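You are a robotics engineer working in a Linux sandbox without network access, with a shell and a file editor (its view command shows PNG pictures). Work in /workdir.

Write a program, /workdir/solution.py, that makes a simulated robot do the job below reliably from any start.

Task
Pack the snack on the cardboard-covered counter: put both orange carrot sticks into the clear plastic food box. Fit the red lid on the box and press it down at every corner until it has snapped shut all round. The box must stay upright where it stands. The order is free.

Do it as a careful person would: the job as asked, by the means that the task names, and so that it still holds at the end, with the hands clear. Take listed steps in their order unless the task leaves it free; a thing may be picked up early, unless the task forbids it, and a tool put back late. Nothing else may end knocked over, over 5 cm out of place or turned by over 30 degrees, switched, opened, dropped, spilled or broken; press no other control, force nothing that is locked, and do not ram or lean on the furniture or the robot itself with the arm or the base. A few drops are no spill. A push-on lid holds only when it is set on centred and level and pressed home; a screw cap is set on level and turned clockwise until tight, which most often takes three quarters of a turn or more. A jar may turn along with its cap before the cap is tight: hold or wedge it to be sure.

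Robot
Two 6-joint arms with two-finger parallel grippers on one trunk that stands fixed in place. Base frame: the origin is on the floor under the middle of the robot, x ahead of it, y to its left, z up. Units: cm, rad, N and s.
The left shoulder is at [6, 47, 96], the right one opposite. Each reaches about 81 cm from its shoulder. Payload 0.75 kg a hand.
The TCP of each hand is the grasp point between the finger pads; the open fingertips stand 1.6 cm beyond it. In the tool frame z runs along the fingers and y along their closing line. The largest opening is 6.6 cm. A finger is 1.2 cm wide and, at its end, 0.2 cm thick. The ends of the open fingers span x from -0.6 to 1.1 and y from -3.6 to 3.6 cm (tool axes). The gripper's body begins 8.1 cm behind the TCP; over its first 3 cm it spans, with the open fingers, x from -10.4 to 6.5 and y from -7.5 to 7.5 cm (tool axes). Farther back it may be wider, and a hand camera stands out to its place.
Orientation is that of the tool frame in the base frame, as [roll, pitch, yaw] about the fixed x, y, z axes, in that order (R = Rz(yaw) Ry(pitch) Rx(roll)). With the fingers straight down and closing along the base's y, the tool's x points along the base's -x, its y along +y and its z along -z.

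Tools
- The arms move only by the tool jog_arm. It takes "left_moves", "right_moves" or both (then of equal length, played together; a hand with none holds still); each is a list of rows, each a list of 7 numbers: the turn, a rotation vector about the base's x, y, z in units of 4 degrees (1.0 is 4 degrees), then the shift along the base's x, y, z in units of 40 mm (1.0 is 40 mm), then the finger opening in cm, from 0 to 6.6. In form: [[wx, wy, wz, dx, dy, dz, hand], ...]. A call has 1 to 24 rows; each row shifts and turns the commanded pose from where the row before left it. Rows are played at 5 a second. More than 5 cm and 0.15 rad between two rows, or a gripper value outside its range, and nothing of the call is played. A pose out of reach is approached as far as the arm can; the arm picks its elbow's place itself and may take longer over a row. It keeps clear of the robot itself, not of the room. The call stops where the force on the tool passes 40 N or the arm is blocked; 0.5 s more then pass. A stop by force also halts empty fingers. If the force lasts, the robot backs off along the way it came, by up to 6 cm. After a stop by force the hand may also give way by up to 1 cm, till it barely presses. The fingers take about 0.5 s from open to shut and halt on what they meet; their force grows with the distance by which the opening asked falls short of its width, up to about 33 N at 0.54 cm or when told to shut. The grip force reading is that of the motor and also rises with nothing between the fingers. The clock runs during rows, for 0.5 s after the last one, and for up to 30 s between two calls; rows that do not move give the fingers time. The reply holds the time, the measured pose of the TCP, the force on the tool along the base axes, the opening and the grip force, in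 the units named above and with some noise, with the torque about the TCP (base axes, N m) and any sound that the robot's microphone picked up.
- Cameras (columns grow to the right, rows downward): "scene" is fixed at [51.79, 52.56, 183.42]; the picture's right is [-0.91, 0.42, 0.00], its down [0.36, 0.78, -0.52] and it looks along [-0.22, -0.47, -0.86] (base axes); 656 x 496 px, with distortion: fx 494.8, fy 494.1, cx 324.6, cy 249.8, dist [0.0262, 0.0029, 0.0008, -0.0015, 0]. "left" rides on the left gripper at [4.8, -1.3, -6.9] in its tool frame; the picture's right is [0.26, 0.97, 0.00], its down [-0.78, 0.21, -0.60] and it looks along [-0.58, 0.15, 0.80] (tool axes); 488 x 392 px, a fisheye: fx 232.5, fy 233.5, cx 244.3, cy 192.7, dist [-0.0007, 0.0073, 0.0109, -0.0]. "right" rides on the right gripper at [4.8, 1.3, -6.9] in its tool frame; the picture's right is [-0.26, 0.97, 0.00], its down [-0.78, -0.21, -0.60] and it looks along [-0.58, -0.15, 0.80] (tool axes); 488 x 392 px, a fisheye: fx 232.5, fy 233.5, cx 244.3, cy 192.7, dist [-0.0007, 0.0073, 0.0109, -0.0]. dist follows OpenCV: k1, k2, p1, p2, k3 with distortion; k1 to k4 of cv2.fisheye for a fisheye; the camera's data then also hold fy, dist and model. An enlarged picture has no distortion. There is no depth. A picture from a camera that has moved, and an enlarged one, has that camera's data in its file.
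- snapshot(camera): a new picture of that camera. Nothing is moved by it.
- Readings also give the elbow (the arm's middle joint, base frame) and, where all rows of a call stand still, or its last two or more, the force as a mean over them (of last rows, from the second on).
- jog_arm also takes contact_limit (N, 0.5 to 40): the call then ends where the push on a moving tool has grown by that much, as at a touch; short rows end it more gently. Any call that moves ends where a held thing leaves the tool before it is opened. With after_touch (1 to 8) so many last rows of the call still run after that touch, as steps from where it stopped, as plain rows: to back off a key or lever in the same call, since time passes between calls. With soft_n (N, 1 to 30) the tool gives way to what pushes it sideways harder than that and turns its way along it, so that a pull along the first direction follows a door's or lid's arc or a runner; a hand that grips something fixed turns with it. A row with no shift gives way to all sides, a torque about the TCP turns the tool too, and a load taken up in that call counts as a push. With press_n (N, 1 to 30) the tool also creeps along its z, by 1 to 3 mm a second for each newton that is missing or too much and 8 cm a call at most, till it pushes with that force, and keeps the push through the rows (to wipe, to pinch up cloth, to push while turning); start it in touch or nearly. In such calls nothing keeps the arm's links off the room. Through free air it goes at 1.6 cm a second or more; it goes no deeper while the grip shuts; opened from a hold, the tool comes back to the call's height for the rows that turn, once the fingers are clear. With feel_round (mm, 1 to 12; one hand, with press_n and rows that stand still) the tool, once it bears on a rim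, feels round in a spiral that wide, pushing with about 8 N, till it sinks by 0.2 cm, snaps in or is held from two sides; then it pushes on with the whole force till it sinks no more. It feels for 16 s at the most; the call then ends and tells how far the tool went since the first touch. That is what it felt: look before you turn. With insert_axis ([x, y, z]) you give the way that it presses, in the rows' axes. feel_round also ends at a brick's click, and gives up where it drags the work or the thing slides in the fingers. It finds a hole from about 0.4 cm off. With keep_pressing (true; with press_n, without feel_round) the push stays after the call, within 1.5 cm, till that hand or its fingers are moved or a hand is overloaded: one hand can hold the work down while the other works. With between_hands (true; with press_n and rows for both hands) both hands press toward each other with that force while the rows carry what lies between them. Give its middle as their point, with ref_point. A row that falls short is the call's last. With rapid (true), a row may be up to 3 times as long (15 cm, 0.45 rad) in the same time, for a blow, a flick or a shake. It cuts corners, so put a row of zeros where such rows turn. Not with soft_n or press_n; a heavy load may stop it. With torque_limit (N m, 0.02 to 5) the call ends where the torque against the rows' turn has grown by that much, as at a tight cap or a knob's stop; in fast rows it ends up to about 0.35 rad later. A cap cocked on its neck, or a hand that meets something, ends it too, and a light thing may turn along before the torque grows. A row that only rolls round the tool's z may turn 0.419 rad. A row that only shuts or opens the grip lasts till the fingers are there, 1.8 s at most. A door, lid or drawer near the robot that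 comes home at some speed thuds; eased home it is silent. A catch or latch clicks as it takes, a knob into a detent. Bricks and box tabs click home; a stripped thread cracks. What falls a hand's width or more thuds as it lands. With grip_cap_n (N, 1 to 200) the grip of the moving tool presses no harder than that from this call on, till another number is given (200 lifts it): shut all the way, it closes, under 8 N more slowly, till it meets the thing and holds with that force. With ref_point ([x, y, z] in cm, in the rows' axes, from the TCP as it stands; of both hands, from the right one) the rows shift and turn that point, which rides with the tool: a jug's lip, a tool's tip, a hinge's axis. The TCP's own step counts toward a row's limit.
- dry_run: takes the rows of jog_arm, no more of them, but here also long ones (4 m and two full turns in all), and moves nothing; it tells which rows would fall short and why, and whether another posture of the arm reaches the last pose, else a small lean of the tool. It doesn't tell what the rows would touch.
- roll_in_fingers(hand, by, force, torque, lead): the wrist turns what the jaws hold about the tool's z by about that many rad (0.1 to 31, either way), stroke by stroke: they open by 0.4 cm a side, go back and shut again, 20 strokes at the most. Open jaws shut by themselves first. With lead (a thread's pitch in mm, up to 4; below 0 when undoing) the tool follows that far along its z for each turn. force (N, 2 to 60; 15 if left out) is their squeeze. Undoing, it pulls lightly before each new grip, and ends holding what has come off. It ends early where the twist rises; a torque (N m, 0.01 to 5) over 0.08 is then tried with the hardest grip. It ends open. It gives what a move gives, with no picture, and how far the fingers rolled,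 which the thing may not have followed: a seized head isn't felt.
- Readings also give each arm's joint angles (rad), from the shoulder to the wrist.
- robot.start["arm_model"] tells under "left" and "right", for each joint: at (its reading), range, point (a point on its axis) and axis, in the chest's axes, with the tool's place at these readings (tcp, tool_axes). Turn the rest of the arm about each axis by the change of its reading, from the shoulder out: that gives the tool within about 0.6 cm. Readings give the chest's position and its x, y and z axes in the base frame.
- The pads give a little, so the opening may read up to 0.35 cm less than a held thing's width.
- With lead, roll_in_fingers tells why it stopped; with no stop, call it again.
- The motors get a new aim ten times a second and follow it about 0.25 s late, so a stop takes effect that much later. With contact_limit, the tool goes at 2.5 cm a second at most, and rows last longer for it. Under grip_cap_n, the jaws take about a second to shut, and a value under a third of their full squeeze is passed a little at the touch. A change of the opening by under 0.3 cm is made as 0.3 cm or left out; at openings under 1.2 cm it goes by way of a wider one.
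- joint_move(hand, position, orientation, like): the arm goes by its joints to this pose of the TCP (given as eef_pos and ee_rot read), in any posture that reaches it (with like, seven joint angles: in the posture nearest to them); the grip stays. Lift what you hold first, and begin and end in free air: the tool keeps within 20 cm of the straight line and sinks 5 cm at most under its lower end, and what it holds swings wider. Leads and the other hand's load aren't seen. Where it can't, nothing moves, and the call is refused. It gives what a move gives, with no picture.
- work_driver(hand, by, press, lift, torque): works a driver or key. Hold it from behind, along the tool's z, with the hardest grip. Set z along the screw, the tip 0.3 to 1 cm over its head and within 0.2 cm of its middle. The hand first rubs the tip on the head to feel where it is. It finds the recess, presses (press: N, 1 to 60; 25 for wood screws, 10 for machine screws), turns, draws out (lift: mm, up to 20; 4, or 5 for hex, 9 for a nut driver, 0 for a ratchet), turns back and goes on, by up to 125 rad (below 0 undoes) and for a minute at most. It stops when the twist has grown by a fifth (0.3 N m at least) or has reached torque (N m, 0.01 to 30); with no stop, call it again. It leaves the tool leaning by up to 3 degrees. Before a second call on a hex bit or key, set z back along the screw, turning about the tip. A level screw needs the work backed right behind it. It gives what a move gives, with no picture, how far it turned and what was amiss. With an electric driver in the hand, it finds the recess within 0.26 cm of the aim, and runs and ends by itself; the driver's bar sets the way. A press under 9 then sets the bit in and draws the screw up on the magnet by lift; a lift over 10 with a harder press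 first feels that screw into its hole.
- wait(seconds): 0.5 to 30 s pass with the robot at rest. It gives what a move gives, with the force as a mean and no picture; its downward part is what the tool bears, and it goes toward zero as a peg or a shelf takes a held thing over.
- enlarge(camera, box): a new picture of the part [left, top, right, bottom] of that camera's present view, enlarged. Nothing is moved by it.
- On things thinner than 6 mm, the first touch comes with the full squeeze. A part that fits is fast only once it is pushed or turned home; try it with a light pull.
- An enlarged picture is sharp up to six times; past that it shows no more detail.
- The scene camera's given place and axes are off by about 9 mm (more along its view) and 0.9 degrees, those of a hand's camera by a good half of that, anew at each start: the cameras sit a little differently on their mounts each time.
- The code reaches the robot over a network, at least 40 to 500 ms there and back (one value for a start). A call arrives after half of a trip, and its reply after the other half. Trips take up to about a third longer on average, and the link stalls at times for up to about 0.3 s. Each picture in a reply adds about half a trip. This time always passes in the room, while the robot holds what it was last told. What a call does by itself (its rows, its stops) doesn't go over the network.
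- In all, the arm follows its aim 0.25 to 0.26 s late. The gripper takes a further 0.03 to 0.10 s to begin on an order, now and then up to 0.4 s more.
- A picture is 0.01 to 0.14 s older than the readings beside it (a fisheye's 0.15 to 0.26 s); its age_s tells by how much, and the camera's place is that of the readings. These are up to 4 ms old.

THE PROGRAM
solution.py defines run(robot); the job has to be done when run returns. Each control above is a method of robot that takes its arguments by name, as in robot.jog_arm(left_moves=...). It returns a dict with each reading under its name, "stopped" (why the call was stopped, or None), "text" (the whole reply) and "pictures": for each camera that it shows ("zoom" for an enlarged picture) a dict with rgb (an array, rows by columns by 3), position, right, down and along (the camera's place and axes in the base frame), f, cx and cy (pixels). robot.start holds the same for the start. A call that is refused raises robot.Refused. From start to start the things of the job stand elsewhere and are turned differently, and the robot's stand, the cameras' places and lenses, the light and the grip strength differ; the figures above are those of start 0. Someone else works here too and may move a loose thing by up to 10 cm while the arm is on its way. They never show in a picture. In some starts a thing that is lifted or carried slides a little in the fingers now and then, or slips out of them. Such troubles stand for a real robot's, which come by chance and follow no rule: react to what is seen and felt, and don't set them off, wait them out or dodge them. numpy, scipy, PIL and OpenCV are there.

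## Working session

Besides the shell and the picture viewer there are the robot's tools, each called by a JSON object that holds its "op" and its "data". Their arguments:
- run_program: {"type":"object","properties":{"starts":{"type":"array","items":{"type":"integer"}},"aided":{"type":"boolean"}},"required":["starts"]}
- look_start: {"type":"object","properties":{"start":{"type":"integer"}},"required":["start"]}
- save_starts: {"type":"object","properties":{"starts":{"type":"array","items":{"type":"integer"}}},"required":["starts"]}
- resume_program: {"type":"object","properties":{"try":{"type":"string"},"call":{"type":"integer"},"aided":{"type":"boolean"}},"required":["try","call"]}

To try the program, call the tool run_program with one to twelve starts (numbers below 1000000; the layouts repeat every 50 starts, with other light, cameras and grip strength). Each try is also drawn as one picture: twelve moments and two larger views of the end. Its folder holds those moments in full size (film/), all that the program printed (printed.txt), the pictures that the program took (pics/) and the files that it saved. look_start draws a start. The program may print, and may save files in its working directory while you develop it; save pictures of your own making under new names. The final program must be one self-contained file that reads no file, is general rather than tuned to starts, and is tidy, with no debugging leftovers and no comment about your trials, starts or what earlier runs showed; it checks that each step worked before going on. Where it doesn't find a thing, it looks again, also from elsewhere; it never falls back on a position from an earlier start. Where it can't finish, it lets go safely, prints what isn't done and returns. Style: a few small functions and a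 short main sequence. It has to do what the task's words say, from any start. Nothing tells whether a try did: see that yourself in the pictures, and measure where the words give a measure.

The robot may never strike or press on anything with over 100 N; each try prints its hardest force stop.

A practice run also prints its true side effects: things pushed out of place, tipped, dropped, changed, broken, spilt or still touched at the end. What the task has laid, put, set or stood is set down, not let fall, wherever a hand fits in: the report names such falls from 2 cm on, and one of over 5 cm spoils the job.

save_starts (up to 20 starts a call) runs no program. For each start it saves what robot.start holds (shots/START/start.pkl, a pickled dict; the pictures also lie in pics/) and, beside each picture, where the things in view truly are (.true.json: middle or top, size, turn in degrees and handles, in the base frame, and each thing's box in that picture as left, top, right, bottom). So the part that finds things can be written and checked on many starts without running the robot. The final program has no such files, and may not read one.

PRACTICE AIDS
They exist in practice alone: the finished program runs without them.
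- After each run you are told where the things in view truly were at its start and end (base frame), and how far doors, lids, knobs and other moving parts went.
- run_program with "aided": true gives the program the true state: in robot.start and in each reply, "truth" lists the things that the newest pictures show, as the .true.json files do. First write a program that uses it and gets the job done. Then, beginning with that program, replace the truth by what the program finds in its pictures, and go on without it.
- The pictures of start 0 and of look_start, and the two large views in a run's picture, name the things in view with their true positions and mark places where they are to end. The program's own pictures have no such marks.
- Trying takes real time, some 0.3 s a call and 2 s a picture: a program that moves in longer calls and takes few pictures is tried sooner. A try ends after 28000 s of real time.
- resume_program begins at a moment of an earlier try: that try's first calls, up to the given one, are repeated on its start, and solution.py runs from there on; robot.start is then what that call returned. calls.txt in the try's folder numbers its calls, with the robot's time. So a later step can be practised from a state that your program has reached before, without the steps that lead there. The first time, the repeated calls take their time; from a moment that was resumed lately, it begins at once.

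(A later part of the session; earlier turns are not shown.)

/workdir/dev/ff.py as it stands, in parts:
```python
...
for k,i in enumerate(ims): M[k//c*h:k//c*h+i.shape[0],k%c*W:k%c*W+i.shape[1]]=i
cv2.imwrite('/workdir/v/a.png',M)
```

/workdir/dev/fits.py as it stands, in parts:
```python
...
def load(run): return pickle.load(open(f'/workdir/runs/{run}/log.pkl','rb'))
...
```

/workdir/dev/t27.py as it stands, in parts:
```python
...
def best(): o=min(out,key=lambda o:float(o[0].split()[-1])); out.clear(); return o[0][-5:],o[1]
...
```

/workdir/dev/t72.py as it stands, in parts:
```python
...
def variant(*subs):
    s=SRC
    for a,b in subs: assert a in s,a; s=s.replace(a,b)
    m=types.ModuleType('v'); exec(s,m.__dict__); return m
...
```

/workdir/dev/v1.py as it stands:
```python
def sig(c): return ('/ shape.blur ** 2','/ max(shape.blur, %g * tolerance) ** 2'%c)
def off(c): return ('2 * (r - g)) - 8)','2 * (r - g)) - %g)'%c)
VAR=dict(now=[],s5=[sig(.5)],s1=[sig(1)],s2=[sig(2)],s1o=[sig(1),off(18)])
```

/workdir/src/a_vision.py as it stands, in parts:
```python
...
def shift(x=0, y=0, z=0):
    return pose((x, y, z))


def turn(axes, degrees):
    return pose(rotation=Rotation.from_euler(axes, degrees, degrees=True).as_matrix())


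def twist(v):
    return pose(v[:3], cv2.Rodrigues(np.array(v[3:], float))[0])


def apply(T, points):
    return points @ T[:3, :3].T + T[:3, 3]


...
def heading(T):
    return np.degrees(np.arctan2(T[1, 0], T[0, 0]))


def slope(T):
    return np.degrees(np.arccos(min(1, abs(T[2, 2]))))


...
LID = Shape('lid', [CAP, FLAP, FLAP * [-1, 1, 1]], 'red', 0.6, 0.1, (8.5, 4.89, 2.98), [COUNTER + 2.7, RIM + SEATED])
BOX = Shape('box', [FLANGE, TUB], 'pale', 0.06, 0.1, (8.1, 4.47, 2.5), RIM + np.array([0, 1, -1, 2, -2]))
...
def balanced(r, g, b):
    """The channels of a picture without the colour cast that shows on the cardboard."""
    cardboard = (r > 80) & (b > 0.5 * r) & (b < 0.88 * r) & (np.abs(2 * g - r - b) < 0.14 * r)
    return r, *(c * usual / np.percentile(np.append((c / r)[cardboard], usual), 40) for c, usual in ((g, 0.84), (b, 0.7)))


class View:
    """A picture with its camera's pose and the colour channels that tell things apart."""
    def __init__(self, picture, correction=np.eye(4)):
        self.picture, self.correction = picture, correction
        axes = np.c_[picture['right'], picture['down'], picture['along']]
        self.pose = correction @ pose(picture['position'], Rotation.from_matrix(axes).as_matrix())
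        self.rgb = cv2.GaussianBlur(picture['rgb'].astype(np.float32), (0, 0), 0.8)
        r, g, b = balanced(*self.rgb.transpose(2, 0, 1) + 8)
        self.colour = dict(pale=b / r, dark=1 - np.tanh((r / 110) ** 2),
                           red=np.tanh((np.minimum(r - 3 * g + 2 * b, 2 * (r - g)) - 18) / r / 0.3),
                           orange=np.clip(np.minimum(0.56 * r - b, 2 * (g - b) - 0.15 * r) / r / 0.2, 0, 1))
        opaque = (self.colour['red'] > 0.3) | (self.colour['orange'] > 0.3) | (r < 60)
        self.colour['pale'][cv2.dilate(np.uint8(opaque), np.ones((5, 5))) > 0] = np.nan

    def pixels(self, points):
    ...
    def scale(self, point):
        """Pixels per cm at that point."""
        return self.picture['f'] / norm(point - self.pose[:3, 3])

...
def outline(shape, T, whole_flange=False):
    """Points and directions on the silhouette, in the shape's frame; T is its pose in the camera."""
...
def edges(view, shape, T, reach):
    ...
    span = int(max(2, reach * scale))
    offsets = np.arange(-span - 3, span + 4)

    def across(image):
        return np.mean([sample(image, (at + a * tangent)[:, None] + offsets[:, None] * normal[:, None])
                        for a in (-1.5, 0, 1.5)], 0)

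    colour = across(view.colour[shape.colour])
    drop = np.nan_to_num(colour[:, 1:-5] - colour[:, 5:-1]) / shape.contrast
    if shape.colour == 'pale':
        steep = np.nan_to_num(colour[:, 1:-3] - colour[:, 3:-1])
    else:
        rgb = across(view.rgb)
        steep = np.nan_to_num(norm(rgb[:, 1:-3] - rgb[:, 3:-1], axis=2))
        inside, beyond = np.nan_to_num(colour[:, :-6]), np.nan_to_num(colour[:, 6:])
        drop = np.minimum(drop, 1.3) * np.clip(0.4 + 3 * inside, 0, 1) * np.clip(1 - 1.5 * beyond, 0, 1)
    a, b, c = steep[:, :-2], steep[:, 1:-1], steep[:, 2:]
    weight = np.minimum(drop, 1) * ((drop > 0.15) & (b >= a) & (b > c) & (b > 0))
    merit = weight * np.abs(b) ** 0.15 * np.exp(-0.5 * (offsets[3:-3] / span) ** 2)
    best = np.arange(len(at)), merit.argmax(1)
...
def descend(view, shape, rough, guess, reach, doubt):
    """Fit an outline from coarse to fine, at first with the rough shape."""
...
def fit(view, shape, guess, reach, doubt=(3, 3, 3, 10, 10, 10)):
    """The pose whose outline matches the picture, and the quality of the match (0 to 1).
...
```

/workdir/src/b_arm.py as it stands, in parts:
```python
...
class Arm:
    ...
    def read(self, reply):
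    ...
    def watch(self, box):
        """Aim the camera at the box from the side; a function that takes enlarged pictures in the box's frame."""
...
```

```bash
cd /workdir/dev && cat > bw.py <<'E'
"""watch benchmark: python3 bw.py variant.py [box] [v]"""
import sys,pickle,time,importlib.util,numpy as np
from multiprocessing import Pool
import cv2; cv2.setNumThreads(1)
np.set_printoptions(precision=2,suppress=True,linewidth=220)
spec=importlib.util.spec_from_file_location('V',sys.argv[1]); V=importlib.util.module_from_spec(spec); spec.loader.exec_module(V)
from numpy.linalg import inv
E=pickle.load(open('/workdir/dev/watch.pkl','rb'))
def six(T): return np.r_[T[:3,3],V.Rotation.from_matrix(T[:3,:3]).as_euler('xyz',degrees=True)]
def view(p,T): v=V.View(p); v.pose=T.copy(); return v
def one(n):
    ep=E[n]; v=view(ep['picture'],ep['pose'])
    B,q=V.fit_box(v,ep['guess']) if hasattr(V,'fit_box') else V.fit(v,V.BOX,ep['guess'],0.8)
    t=ep['truth']; yaw=t['yaw']+(180 if np.cos(np.radians(t['yaw']-V.heading(B)))<0 else 0)
    TB=V.shift(*t['centre'][:2],V.RIM)@V.turn('z',yaw); res=[]
    for l in ep['lids'] if 'box' not in sys.argv else []:
        C=inv(B)@ep['box']
        T,ql=V.fit(view(l['picture'],C@l['pose']),V.LID,C@l['guess'],l['reach'],l['doubt'])
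        e=(T@V.shift(z=-0.9))[:3,3]-V.apply(inv(TB),np.array(l['truth']['centre']))
        ray=T[:3,3]-(C@l['pose'])[:3,3]; ray/=np.linalg.norm(ray)
        res.append(np.r_[e,e@ray,V.slope(T)-l['truth']['tilt'],(V.heading(T)-l['truth']['yaw']+yaw+90)%180-90,ql,l['i']])
    return B,q,res
if __name__=='__main__':
    t=time.time(); R=Pool(2).map(one,range(len(E)),1); pickle.dump(R,open('/workdir/dev/bw_%s.pkl'%sys.argv[1].split('/')[-1][:-3],'wb'))
    A=[]
    for n,(ep,(B,q,res)) in enumerate(zip(E,R)):
        d=six(inv(ep['box'])@B); A+=res
        bad=[r for r in res if np.abs(r[:3]).max()>0.4 or abs(r[4])>2.5]
        if 'v' in sys.argv or bad or np.abs(d).max()>1 and 'q' not in sys.argv: print(n,ep['run'][:3],ep['run'][9:],ep['i'],'box q %.2f->%.2f'%(ep['q'],q),d,len(bad),'/',len(res),*([max(bad or res,key=lambda r:np.abs(r[:3]).max())] if res else []))
    if A:
        A=np.array(A); print('median',np.median(A,0)[:7]); print('p90 abs',np.percentile(np.abs(A),90,0)[:6],'p97',np.percentile(np.abs(A),97,0)[:6],'bad',np.sum(np.abs(A[:,:3]).max(1)>0.4),len(A),'q p5 %.2f'%np.percentile(A[:,6],5))
    print('box q mean %.3f'%np.mean([r[1] for r in R]),'%.0fs'%(time.time()-t))
E
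cp ../src/a_vision.py v0.py; python3 bw.py v0.py
```

```text
0 025 0 50 box q 0.72->0.72 [ 0.   -0.   -0.   -0.    0.   -0.01] 2 / 4 [-0.22  0.05  0.62 -0.4  -0.36  0.83  0.95 55.  ]
7 025 9 60 box q 0.85->0.85 [ 0.  0.  0. -0. -0.  0.] 1 / 4 [ 0.12 -0.89 -0.32  0.89  1.81 -0.83  0.81 65.  ]
8 026 52 158 box q 0.97->0.97 [-0. -0.  0. -0.  0.  0.] 1 / 4 [  0.2   -0.     0.41  -0.04   0.5   -0.02   0.88 163.  ]
18 026 63 158 box q 0.86->0.87 [ 0.   -0.   -0.    0.   -0.01 -0.01] 1 / 4 [  0.06  -0.05   0.43  -0.13   0.23   1.06   0.84 163.  ]
22 029 57 145 box q 0.89->0.89 [-0.    0.    0.   -0.01 -0.02 -0.  ] 1 / 4 [  0.41   0.     0.05   0.33   0.34  -0.21   0.91 149.  ]
45 037 118 121 box q 0.82->0.85 [-0.01  0.01  0.02 -0.04  0.03 -0.02] 1 / 4 [ -0.07  -0.05   0.44  -0.26  -0.19   0.57   0.97 125.  ]
49 042 106 184 box q 0.71->0.96 [-0.8   0.3   0.89  1.07  3.14 -0.07] 0 / 4 [  0.15   0.02   0.17   0.05  -0.62   0.33   0.91 188.  ]
50 042 106 233 box q 0.79->0.95 [-0.01  0.   -0.11 -1.05 -0.89  0.25] 0 / 4 [  0.22  -0.03   0.1    0.13  -0.06  -0.26   0.94 240.  ]
53 042 112 190 box q 0.73->0.83 [-0.    0.01 -0.01 -0.24 -0.04  0.06] 1 / 4 [  0.11   0.08   0.46  -0.37  -1.19  -0.98   0.87 197.  ]
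54 042 114 123 box q 0.68->0.70 [-0.04 -0.13  0.14  3.96 -1.32  0.62] 0 / 0
61 042 124 120 box q 0.94->0.94 [ 0. -0. -0.  0. -0.  0.] 1 / 4 [ -0.03  -0.03   0.53  -0.28  -0.26  -0.74   0.97 124.  ]
63 043 109 123 box q 0.71->0.71 [ 0.  0.  0.  0.  0. -0.] 4 / 4 [ -0.02   1.03   0.33  -1.05   3.63   1.18   0.8  132.  ]
66 043 114 124 box q 0.78->0.78 [ 0.  0.  0. -0.  0.  0.] 4 / 4 [  0.06  -0.89  -0.46   0.95   2.1   -1.04   0.77 133.  ]
68 043 114 212 box q 0.75->0.75 [ 0.  0.  0. -0.  0.  0.] 3 / 4 [ -0.29  -0.5   -0.41   0.71   2.07   0.5    0.74 220.  ]
70 043 114 327 box q 0.76->0.76 [-0.  0. -0.  0.  0.  0.] 2 / 4 [ -0.22  -0.42  -0.24   0.5    2.58   1.15   0.83 336.  ]
75 043 122 169 box q 0.78->0.78 [-0. -0.  0. -0.  0. -0.] 1 / 1 [  0.42   4.76  -2.31   5.11  -3.87   2.46   0.68 173.  ]
80 043 126 129 box q 0.81->0.81 [ 0. -0.  0.  0.  0. -0.] 1 / 4 [  0.02  -0.12   0.64  -0.22  -0.24   0.36   0.88 133.  ]
median [ 0.04 -0.01  0.13  0.   -0.04  0.04  0.91]
p90 abs [0.22 0.25 0.34 0.34 1.2  1.04] p97 [0.32 0.87 0.44 0.89 2.32 1.19] bad 23 229 q p5 0.81
box q mean 0.871 23s
```

```bash
cd /workdir/dev && cat > sw.py <<'E'
"""python3 sw.py variant.py ep:lidindex ...  -> overlay + colour map crop"""
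from bw import *
ims=[]
for a in sys.argv[2:]:
    n,j=a.split(':'); ep=E[int(n)]
    if j=='b':
        v=view(ep['picture'],ep['pose']); sh=V.BOX; T,q=V.fit_box(v,ep['guess']) if hasattr(V,'fit_box') else V.fit(v,V.BOX,ep['guess'],0.8); c=np.nan_to_num(v.colour['pale']); c=np.uint8(np.clip((c-.62)*700,0,255)); c=np.dstack([c]*3)
    else:
        l=ep['lids'][int(j)]; v=view(l['picture'],l['pose']); sh=V.LID; T,q=V.fit(v,sh,l['guess'],l['reach'],l['doubt']); c=np.nan_to_num(v.colour['red']); c=np.uint8(np.clip(np.dstack([-c,0*c,c])*190+60,0,255))
    X,_=V.outline(sh,inv(v.pose)@T); U=v.pixels(V.apply(T,X)); lo=np.maximum(U.min(0)-40,0).astype(int); hi=(U.max(0)+40).astype(int); row=[]
    for im in (v.picture['rgb'][:,:,::-1],c):
        im=np.ascontiguousarray(im[lo[1]:hi[1],lo[0]:hi[0]]); up=min(700/im.shape[1],400/im.shape[0]); im=cv2.resize(im,None,fx=up,fy=up)
        for u in U[::2]: cv2.circle(im,tuple(np.round(((u-lo+.5)*up-.5)*16).astype(int).tolist()),14,(0,255,0),-1,cv2.LINE_AA,4)
        M=np.zeros((400,700,3),np.uint8); M[:im.shape[0],:im.shape[1]]=im[:400,:700]; cv2.putText(M,a+' %.2f'%q,(5,18),0,.6,(0,255,255),2); row.append(M)
    ims.append(np.hstack(row))
cv2.imwrite('/workdir/v/a.png',np.vstack(ims))
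E
python3 sw.py v0.py 7:3 66:1 68:2 75:0
```

```text
(no output)
```

View /workdir/v/a.png

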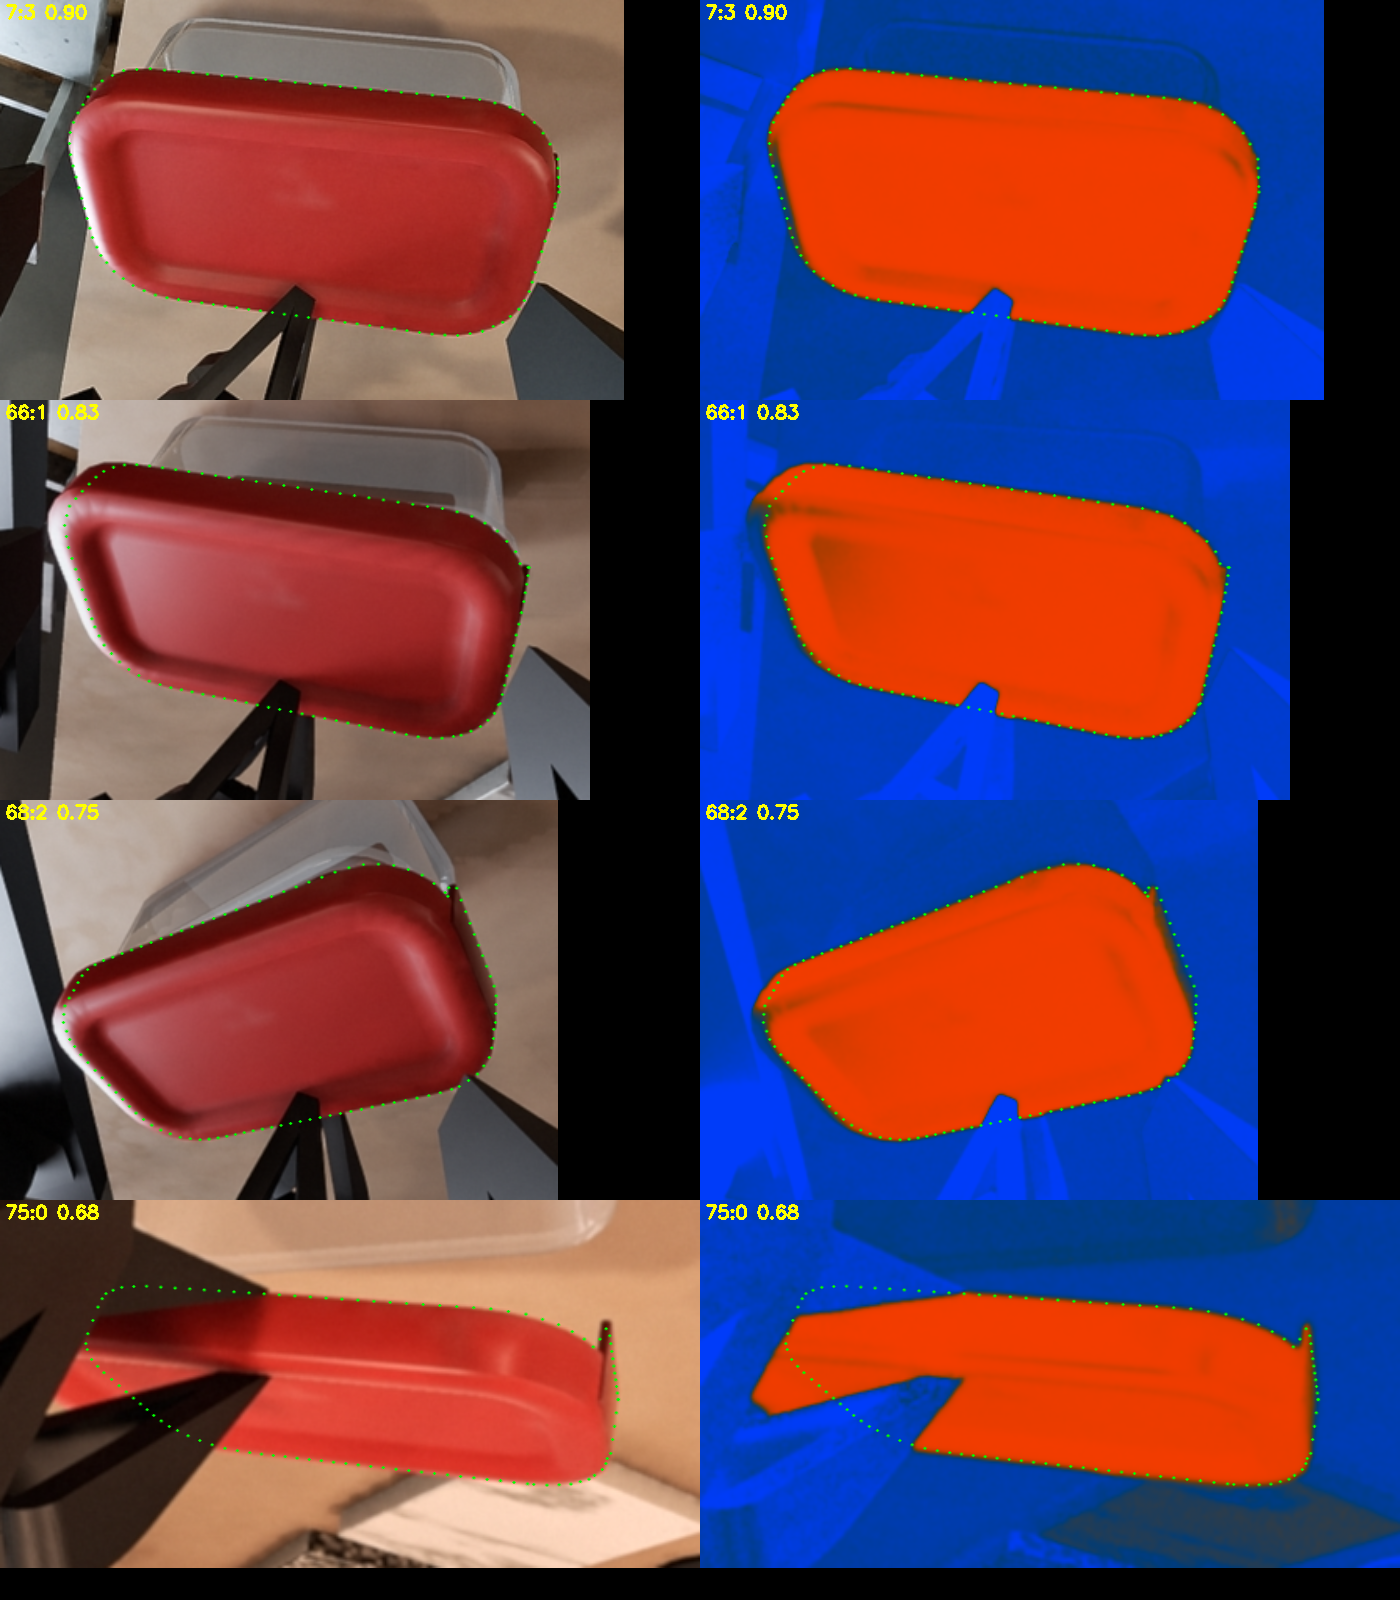

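```bash
cd /workdir/dev && cat > t73.py <<'E'
from bw import *
for a in sys.argv[2:]:
    n,j=a.split(':'); l=E[int(n)]['lids'][int(j)]; v=view(l['picture'],l['pose']); T=l['T']
    X,_=V.outline(V.LID,inv(v.pose)@T); U=v.pixels(V.apply(T,X)); k=U[:,0].argmin(); u=U[k].astype(int)
    r,g,b=v.rgb.transpose(2,0,1)+8; cb=(r > 80) & (b > 0.5 * r) & (b < 0.88 * r) & (np.abs(2 * g - r - b) < 0.14 * r)
    R,G,B=V.balanced(r,g,b)
    print(a,v.rgb.shape,'f',l['picture']['f'],'scale',v.scale(T[:3,3]),'cardboard r',np.percentile(r[cb],[10,50,90]))
    for dy in (10,60):
        row=u[1]+dy; xs=np.arange(u[0]-24,u[0]+30,3)+dy//3
        for nm,c in (('r',R),('g',G),('b',B),('red',100*v.colour['red'])): print('  %3s'%nm,*['%4d'%c[row,x] for x in xs])
E
python3 t73.py v0.py 66:1 68:2 7:2 70:2
```

```text
66:1 (488, 488, 3) f 462.2 scale 16.756691591601022 cardboard r [108.57 145.47 193.87]
    r   27   28   30   50  103  244  244  231  197  173  157  131  109   99  105  135  166  189
    g   17   18   20   44  100  251  250  216  136   77   55   39   27   21   25   45   75  117
    b   16   17   20   45   99  245  245  216  139   77   53   37   24   19   22   43   75  119
  red  -88  -75  -65  -62  -44  -46  -44   -5   67   90   93   94   94   95   94   93   89   78
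    r   50   58  179  184  185  209  246  232  184  152  122  100   91   89  104  136  168  190
    g   47   55  170  172  174  207  252  214  109   54   32   22   17   17   24   45   78  108
    b   43   49  154  156  158  197  246  212  110   53   29   19   14   14   21   42   77  110
  red  -90  -89  -62  -61  -60  -53  -45   -2   79   93   94   94   94   95   94   93   88   82
68:2 (488, 488, 3) f 460.1 scale 15.90377877036933 cardboard r [112.32 155.93 193.8 ]
    r  169  164  159  152   75   54  225  242  224  181  152  135  108   93   90  107  136  170
    g  180  174  170  163   79   55  231  245  204  112   60   43   26   20   19   27   51   93
    b  183  178  174  167   84   57  224  239  203  115   58   40   24   17   16   25   50   94
  red  -63  -64  -68  -69  -84  -83  -49  -41    2   76   91   93   94   94   94   94   91   83
    r   10   10   11   17   20   20   20   22  135  174  175  174  172  167  166  185  231  211
    g   10   10   11   17   20   20   19   20  124  158  160  159  156  149  148  169  210  164
    b    9    9   10   16   20   20   20   20  111  140  141  141  138  130  129  157  206  165
  red  -99  -99  -99  -99  -99  -99  -99  -98  -68  -63  -64  -62  -62  -65  -63  -43   -7   44
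7:2 (488, 488, 3) f 476.8 scale 16.559578130323676 cardboard r [118.08 169.76 202.66]
    r   68  151  147  132  101   85   78  115  259  253  229  206  195  187  177  161  150  158
    g   70  160  156  137  102   90   81  103  251  237  169  101   72   59   52   41   36   42
    b   67  160  158  138  100   89   80  107  265  253  186  108   72   57   48   37   30   37
  red  -83  -67  -68  -60  -63  -79  -78    3   -4   18   80   92   94   95   95   95   95   95
    r   87   86   85   85   85   98  259  255  210  188  172  165  159  150  156  170  185  198
    g   91   90   89   89   88   95  263  237  125   67   48   43   40   35   38   48   62   80
    b   89   89   87   87   86   95  270  252  136   67   42   36   33   28   32   43   60   83
  red  -75  -75  -76  -75  -73  -43  -30   22   88   94   95   94   94   94   95   95   94   94
70:2 (488, 488, 3) f 453.7 scale 16.25422441633622 cardboard r [116.07 158.96 201.83]
    r  214  211  208  203  200  212  253  253  251  239  210  200  189  170  167  191  213  221
    g  225  221  219  214  210  217  257  259  252  224  162  122   97   75   74  113  161  184
    b  225  222  219  216  212  217  252  253  248  224  165  124   98   75   75  115  163  186
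  red  -55  -54  -55  -58  -55  -41  -40  -43  -34   -4   51   79   87   90   91   80   54   31
    r   12   13   13   13   13   13   12   13   12   13   13   26   27   27   30   33  113  242
    g   12   13   12   12   13   12   12   12   12   13   13   25   26   26   27   31  113  242
    b   12   12   13   12   13   12   12   12   12   12   13   26   27   27   30   33  111  236
  red  -99  -99  -99  -99  -99  -99  -99  -99  -99  -99  -99  -96  -95  -94  -86  -84  -53  -39
```

```bash
cd /workdir/dev && cp v0.py v1.py && python3 - <<'E'
s=open('v1.py').read()
a="        opaque = (self.colour['red'] > 0.3)"
s=s.replace(a,"""        white, near = np.minimum(g, b), np.ones((int(picture['f'] / 24) | 1,) * 2)
        glare = (white > 185) & (cv2.morphologyEx(white, cv2.MORPH_TOPHAT, near) > 25)
        self.colour['red'][glare & (cv2.dilate(self.colour['red'], near) > 0.6)] = 0.9
"""+a)
open('v1.py','w').write(s)
E
python3 bw.py v1.py q; python3 sw.py v1.py 7:2 66:1 68:2 70:2
```

```text
0 025 0 50 box q 0.72->0.72 [ 0.   -0.   -0.   -0.    0.   -0.01] 2 / 4 [-0.22  0.05  0.62 -0.4  -0.37  0.81  0.9  55.  ]
4 025 27 40 box q 0.93->0.94 [ 0. -0. -0.  0. -0. -0.] 1 / 4 [-0.51 -0.45  0.76 -0.95  0.31  1.01  0.74 50.  ]
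8 026 52 158 box q 0.97->0.97 [-0. -0.  0. -0.  0.  0.] 1 / 4 [  0.19  -0.     0.41  -0.04   0.49  -0.02   0.87 163.  ]
18 026 63 158 box q 0.86->0.87 [ 0.   -0.   -0.    0.   -0.01 -0.01] 1 / 4 [  0.04   0.04   0.49  -0.24  -0.19   0.96   0.82 163.  ]
22 029 57 145 box q 0.89->0.89 [ 0.    0.   -0.   -0.01 -0.01  0.01] 2 / 4 [ -0.23  -0.32   0.5   -0.54   1.02   1.21   0.72 153.  ]
23 029 60 123 box q 0.89->0.90 [-0.    0.   -0.    0.   -0.04  0.  ] 1 / 4 [ -0.27  -0.13   0.56  -0.58  -0.1    0.95   0.75 132.  ]
45 037 118 121 box q 0.82->0.85 [-0.01  0.01  0.02 -0.04  0.03 -0.02] 1 / 4 [ -0.07  -0.05   0.44  -0.26  -0.19   0.58   0.97 125.  ]
53 042 112 190 box q 0.73->0.83 [-0.    0.01 -0.01 -0.24 -0.04  0.06] 1 / 4 [  0.11   0.08   0.46  -0.37  -1.19  -0.98   0.87 197.  ]
61 042 124 120 box q 0.94->0.94 [ 0. -0. -0.  0. -0.  0.] 1 / 4 [ -0.03  -0.03   0.53  -0.28  -0.26  -0.74   0.96 124.  ]
63 043 109 123 box q 0.71->0.71 [ 0.  0.  0.  0.  0. -0.] 4 / 4 [ -0.1    1.26   0.3   -1.22   4.22   1.86   0.88 127.  ]
65 043 111 129 box q 0.91->0.90 [-0.   -0.    0.   -0.    0.   -0.03] 1 / 4 [ -0.3   -0.12   0.44  -0.52   0.67   0.54   0.77 136.  ]
75 043 122 169 box q 0.78->0.78 [-0. -0.  0. -0.  0. -0.] 1 / 1 [  0.42   4.77  -2.31   5.13  -3.82   2.45   0.62 173.  ]
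80 043 126 129 box q 0.81->0.80 [-0.    0.    0.    0.    0.03 -0.03] 1 / 4 [  0.01  -0.13   0.63  -0.21  -0.19   0.44   0.81 133.  ]
median [ 0.03 -0.02  0.16 -0.02 -0.1   0.03  0.9 ]
p90 abs [0.21 0.21 0.34 0.28 1.   1.04] p97 [0.29 0.29 0.49 0.55 1.31 1.25] bad 18 229 q p5 0.78
box q mean 0.870 21s
```

View /workdir/v/a.png

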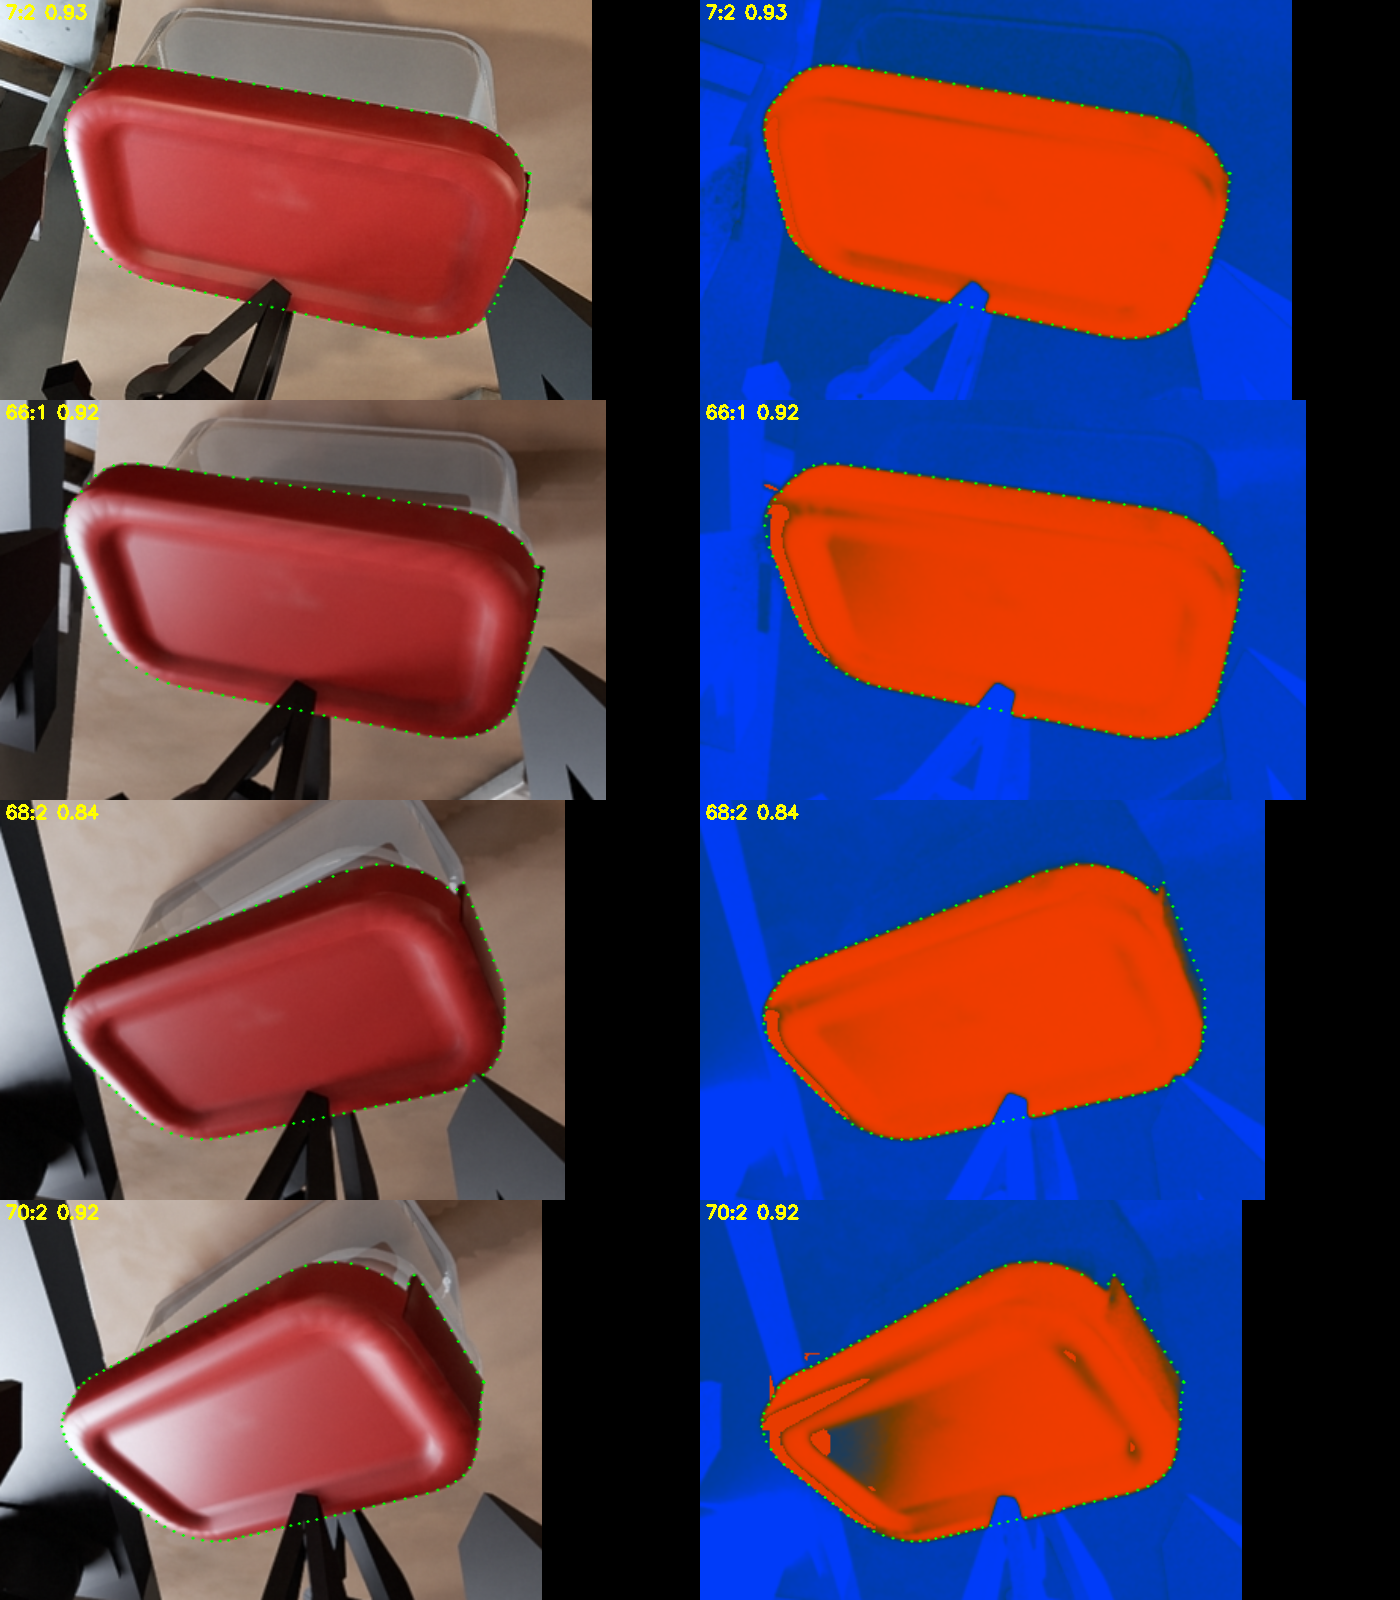

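```bash
cd /workdir/dev && python3 sw.py v1.py 4:3 22:3 23:3 65:3
```

```text
(no output)
```

View /workdir/v/a.png

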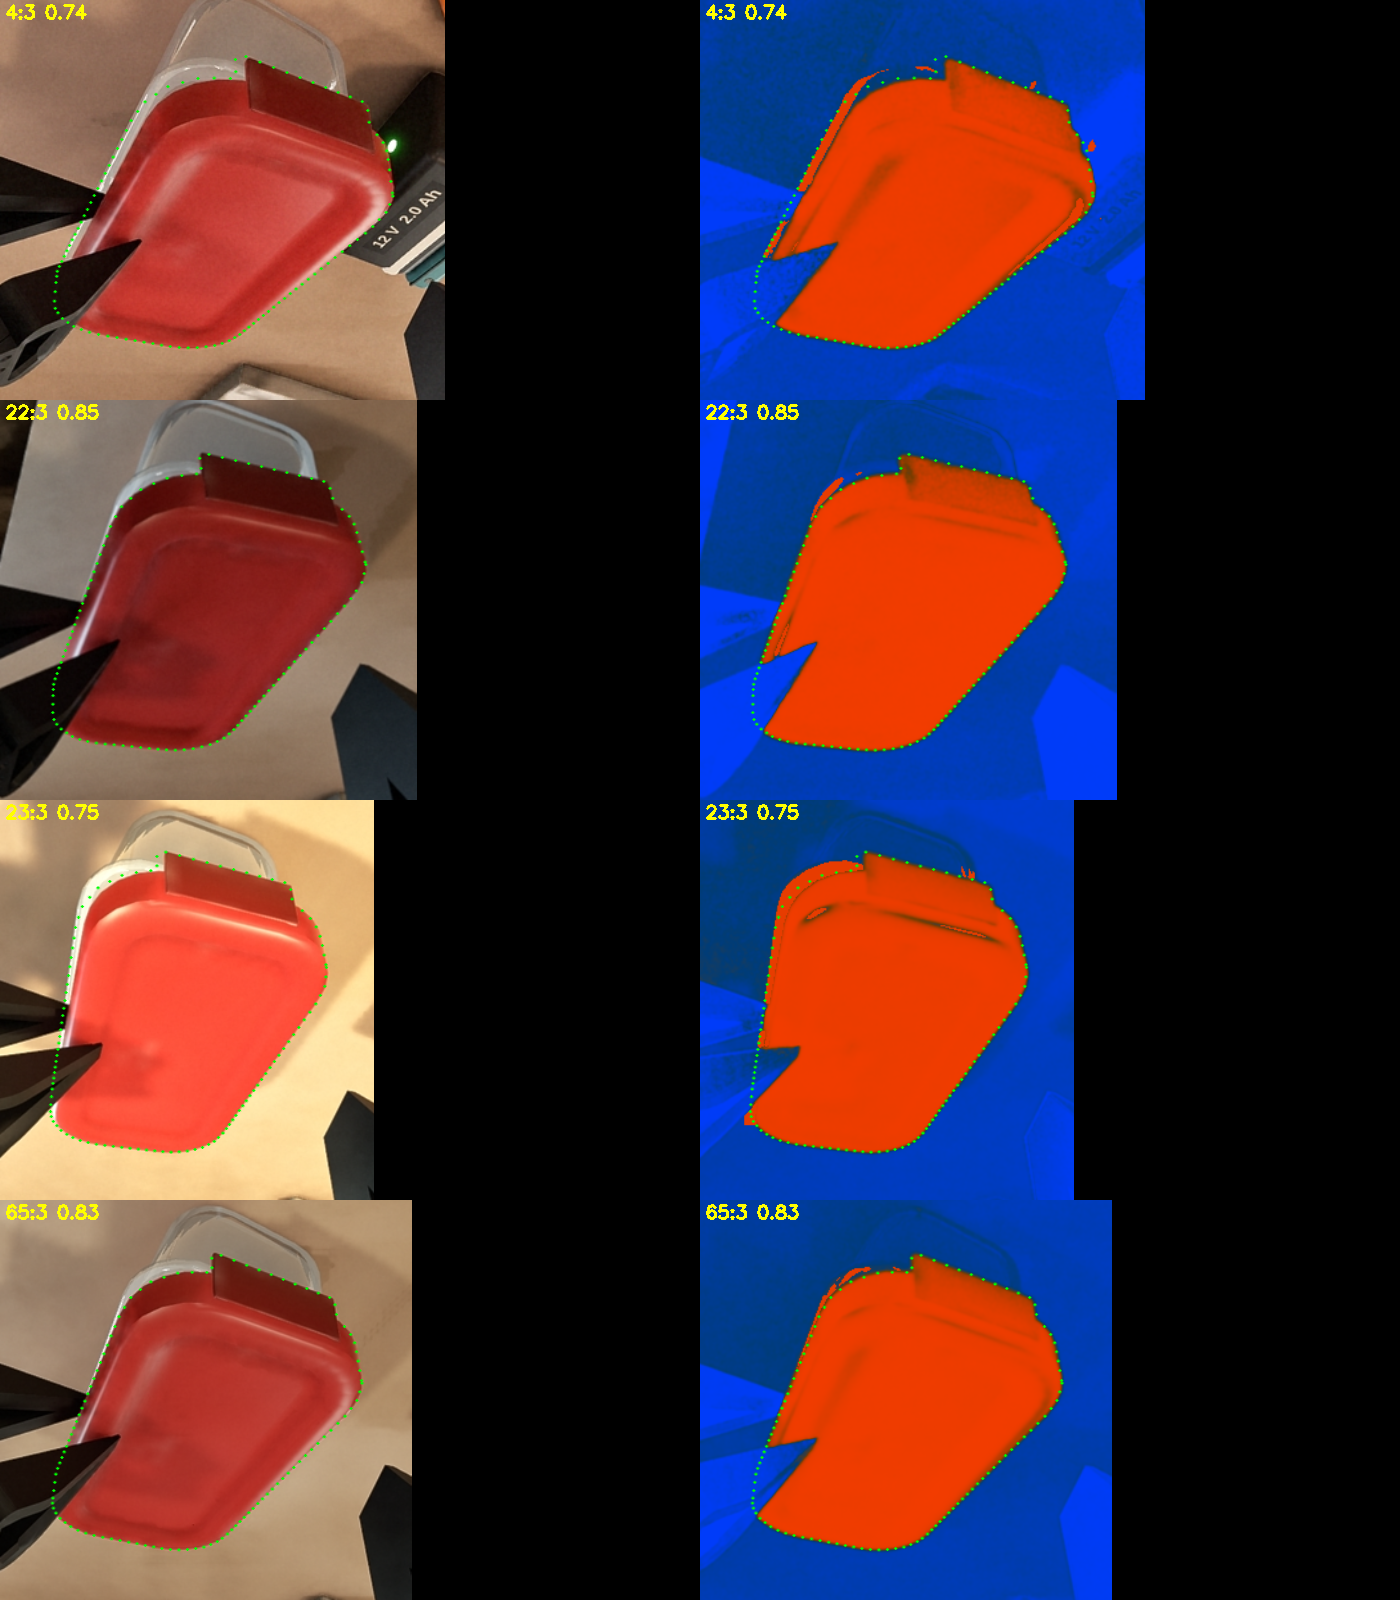

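```bash
cd /workdir/dev && python3 - <<'E'
s=open('v0.py').read()
a="        opaque = (self.colour['red'] > 0.3)"
s=s.replace(a,"""        white, near = np.minimum(g, b), np.ones((int(picture['f'] / 24) | 1,) * 2)
        streak = (white > 185) & (cv2.morphologyEx(white, cv2.MORPH_TOPHAT, near) > 25)
        self.colour['glare'] = np.where(streak NEAR, 0.9, self.colour['red'])
"""+a)
a="    drop = np.nan_to_num(colour[:, 1:-5]"
s=s.replace(a,"""    if shape is LID:  # glare can whiten the rounded edge of its top
        colour = np.where(points[:, 2:] > -0.5, across(view.colour['glare']), colour)
"""+a)
open('v1.py','w').write(s.replace(' NEAR',''))
open('v2.py','w').write(s.replace('NEAR',"& (cv2.dilate(self.colour['red'], near) > 0.6)"))
E
python3 bw.py v1.py q;python3 bw.py v2.py q
```

```text
0 025 0 50 box q 0.72->0.72 [ 0.   -0.   -0.   -0.    0.   -0.01] 2 / 4 [-0.22  0.05  0.62 -0.4  -0.37  0.81  0.91 55.  ]
8 026 52 158 box q 0.97->0.97 [-0. -0.  0. -0.  0.  0.] 1 / 4 [  0.2   -0.     0.41  -0.04   0.49  -0.02   0.87 163.  ]
18 026 63 158 box q 0.86->0.87 [ 0.   -0.   -0.    0.   -0.01 -0.01] 1 / 4 [  0.04   0.03   0.48  -0.22  -0.13   0.98   0.83 163.  ]
22 029 57 145 box q 0.89->0.89 [-0.    0.    0.   -0.01 -0.02 -0.  ] 1 / 4 [  0.41   0.     0.05   0.33   0.34  -0.21   0.91 149.  ]
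45 037 118 121 box q 0.82->0.85 [-0.01  0.01  0.02 -0.04  0.03 -0.02] 1 / 4 [ -0.07  -0.05   0.44  -0.26  -0.19   0.57   0.97 125.  ]
53 042 112 190 box q 0.73->0.83 [-0.    0.01 -0.01 -0.24 -0.04  0.06] 1 / 4 [  0.11   0.08   0.46  -0.37  -1.19  -0.98   0.87 197.  ]
61 042 124 120 box q 0.94->0.94 [ 0. -0. -0.  0. -0.  0.] 1 / 4 [ -0.03  -0.03   0.53  -0.28  -0.26  -0.74   0.97 124.  ]
63 043 109 123 box q 0.71->0.71 [ 0.  0.  0.  0.  0. -0.] 4 / 4 [ -0.1    1.26   0.3   -1.22   4.22   1.86   0.88 127.  ]
75 043 122 169 box q 0.78->0.78 [-0. -0.  0. -0.  0. -0.] 1 / 1 [  0.42   4.77  -2.31   5.13  -3.82   2.44   0.61 173.  ]
80 043 126 129 box q 0.81->0.81 [ 0. -0.  0.  0.  0. -0.] 1 / 4 [  0.01  -0.13   0.64  -0.21  -0.19   0.42   0.82 133.  ]
median [ 0.04 -0.01  0.15 -0.   -0.08  0.03  0.91]
p90 abs [0.21 0.2  0.32 0.27 0.98 0.99] p97 [0.32 0.27 0.43 0.36 1.31 1.2 ] bad 14 229 q p5 0.83
box q mean 0.871 20smultiprocessing.pool.RemoteTraceback: 
"""
Traceback (most recent call last):
  File "/workdir/dev/bw.py", line 13, in one
    B,q=V.fit_box(v,ep['guess']) if hasattr(V,'fit_box') else V.fit(v,V.BOX,ep['guess'],0.8)
                                                              ~~~~~^^^^^^^^^^^^^^^^^^^^^^^^^
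  File "/workdir/dev/v2.py", line 288, in fit
    return max((descend(view, shape, rough, guess, reach, doubt) for rough in starts), key=lambda result: result[1])
  File "/workdir/dev/v2.py", line 288, in <genexpr>
    return max((descend(view, shape, rough, guess, reach, doubt) for rough in starts), key=lambda result: result[1])
                ~~~~~~~^^^^^^^^^^^^^^^^^^^^^^^^^^^^^^^^^^^^^^^^^
  File "/workdir/dev/v2.py", line 271, in descend
    points, at, normal, weight, _ = edges(view, shape if span < 0.25 else rough, T, span)
                                    ~~~~~^^^^^^^^^^^^^^^^^^^^^^^^^^^^^^^^^^^^^^^^^^^^^^^^
  File "/workdir/dev/v2.py", line 237, in edges
    colour = across(view.colour[shape.colour])
  File "/workdir/dev/v2.py", line 234, in across
    return np.mean([sample(image, (at + a * tangent)[:, None] + offsets[:, None] * normal[:, None])
                    ~~~~~~^^^^^^^^^^^^^^^^^^^^^^^^^^^^^^^^^^^^^^^^^^^^^^^^^^^^^^^^^^^^^^^^^^^^^^^^^
  File "/workdir/dev/v2.py", line 165, in sample
    return cv2.remap(image, u, v, cv2.INTER_LI& (cv2.dilate(self.colour['red'], near) > 0.6), borderValue=(np.nan,) * 3)
                                  ^^^^^^^^^^^^
AttributeError: module 'cv2' has no attribute 'INTER_LI'
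"""

The above exception was the direct cause of the following exception:

Traceback (most recent call last):
  File "/workdir/dev/bw.py", line 24, in <module>
    t=time.time(); R=Pool(2).map(one,range(len(E)),1); pickle.dump(R,open('/workdir/dev/bw_%s.pkl'%sys.argv[1].split('/')[-1][:-3],'wb'))
                     ~~~~~~~~~~~^^^^^^^^^^^^^^^^^^^^^
AttributeError: module 'cv2' has no attribute 'INTER_LI'
```

```bash
cd /workdir/dev && cp v1.py ../src/a_vision.py && cat > t74.py <<'E'
from bw import *
rng=np.random.default_rng(0)
P=[np.eye(4)]+[V.turn(a,s*5) for a in 'xy' for s in (1,-1)]+[V.shift(z=s*.7) for s in (1,-1)]+[V.twist(rng.normal(size=6)*[.3,.3,.5,.06,.06,.03]) for _ in range(8)]
def one(n):
    ep=E[n]; v=view(ep['picture'],ep['pose'])
    R=[[V.descend(v,V.BOX,rough,ep['guess']@p,0.8,(3,3,3,10,10,10)) for rough in (V.BOX,V.BOX._replace(parts=[V.FLANGE]))] for p in P]
    return R
R=Pool(2).map(one,range(len(E)),1); pickle.dump(R,open('t74.pkl','wb'))
for n,r in enumerate(R):
    q=np.array([[x[1] for x in y] for y in r]); i,j=np.unravel_index(q.argmax(),q.shape); best=r[i][j][0]
    d=np.array([[np.abs(six(inv(best)@x[0])*[1,1,1,.2,.2,.2]).max() for x in y] for y in r]); j0=q[0].argmax()
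    if d[0,j0]>0.12: print(n,E[n]['run'],'q0 %.2f best %.2f'%(q[0,j0],q.max()),six(inv(best)@r[0][j0][0]),'guess',six(inv(best)@E[n]['guess']),' '.join(''.join('#' if x<.12 else '.' for x in y) for y in d))
E
time python3 t74.py v1.py
```

```text
63 043_start109 q0 0.71 best 0.86 [ 0.05 -0.96 -0.27  4.71  1.31 -1.13] guess [ 0.15 -1.07 -0.39  3.7   2.32 -1.99] .. .. .. .. .. .. #. .. #. .. #. .. .. .. ..
real	1m20.271s
user	2m35.899s
sys	0m0.574s
```

```bash
cd /workdir/dev && cat > t75.py <<'E'
"""basin benchmark for the box in zoom pictures"""
from bw import *
R0=pickle.load(open('t74.pkl','rb')); best=[max((x for y in r for x in y),key=lambda x:x[1])[0] for r in R0]
def one(n):
    ep=E[n]; v=view(ep['picture'],ep['pose']); rng=np.random.default_rng(n); out=[]
    G=[ep['guess']]+[best[n]@V.twist(rng.normal(size=6)*[.4,.4,.5,.06,.06,.03]) for _ in range(4)]
    for g in G:
        T,q=V.fit(v,V.BOX,g,0.8); out.append(np.abs(six(inv(best[n])@T)*[1,1,1,.2,.2,.2]).max())
    return out
D=np.array(Pool(2).map(one,range(len(E)),1)); print(sys.argv[1],'logged guess bad',np.where(D[:,0]>.15)[0],'perturbed bad',np.sum(D[:,1:]>.15),'/',D[:,1:].size,np.where((D[:,1:]>.15).any(1))[0])
E
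python3 - <<'E'
s=open('v1.py').read()
a="        steep = np.nan_to_num(colour[:, 1:-3] - colour[:, 3:-1])\n"
for name,lo,w in (('v2',0.74,0.08),('v3',0.72,0.06)):
    open(name+'.py','w').write(s.replace(a,a+f"""        if reach >= 0.25:  # the outermost of its outlines is the one with cardboard beyond it
            drop = np.minimum(drop, 1) * np.clip(1 - (np.nan_to_num(colour[:, 6:]) - {lo}) / {w}, 0.2, 1)
"""))
E
for v in v1 v2 v3; do python3 t75.py $v.py; done
```

```text
v1.py logged guess bad [63] perturbed bad 17 / 324 [ 6 14 18 26 49 53 55 56 62 63 69 76]
v2.py logged guess bad [63 69] perturbed bad 7 / 324 [ 6 18 26 63 69]
v3.py logged guess bad [54 69 79] perturbed bad 11 / 324 [ 6 18 26 54 79]
```

```bash
cd /workdir/dev && python3 - <<'E'
s=open('v1.py').read()
a="        steep = np.nan_to_num(colour[:, 1:-3] - colour[:, 3:-1])\n"
for name,w,lo in (('v2',0.06,0.2),('v3',0.04,0.15),('v4',0.1,0.1)):
    open(name+'.py','w').write(s.replace(a,a+f"""        if reach >= 0.25:  # the outermost of its outlines has nothing pale beyond it
            paler = np.nan_to_num(colour[:, 6:] - np.fmin.accumulate(colour[:, :5:-1], 1)[:, ::-1])
            drop = np.minimum(drop, 1) * np.clip(1 - paler / {w}, {lo}, 1)
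"""))
E
for v in v2 v3 v4; do python3 t75.py $v.py; done; python3 sw.py v3.py 63:b 69:b 6:b 18:b
```

```text
v2.py logged guess bad [62] perturbed bad 4 / 324 [ 6 39 62 76]
v3.py logged guess bad [] perturbed bad 3 / 324 [ 6 62 76]
v4.py logged guess bad [62] perturbed bad 7 / 324 [ 6 26 39 62 76]
```

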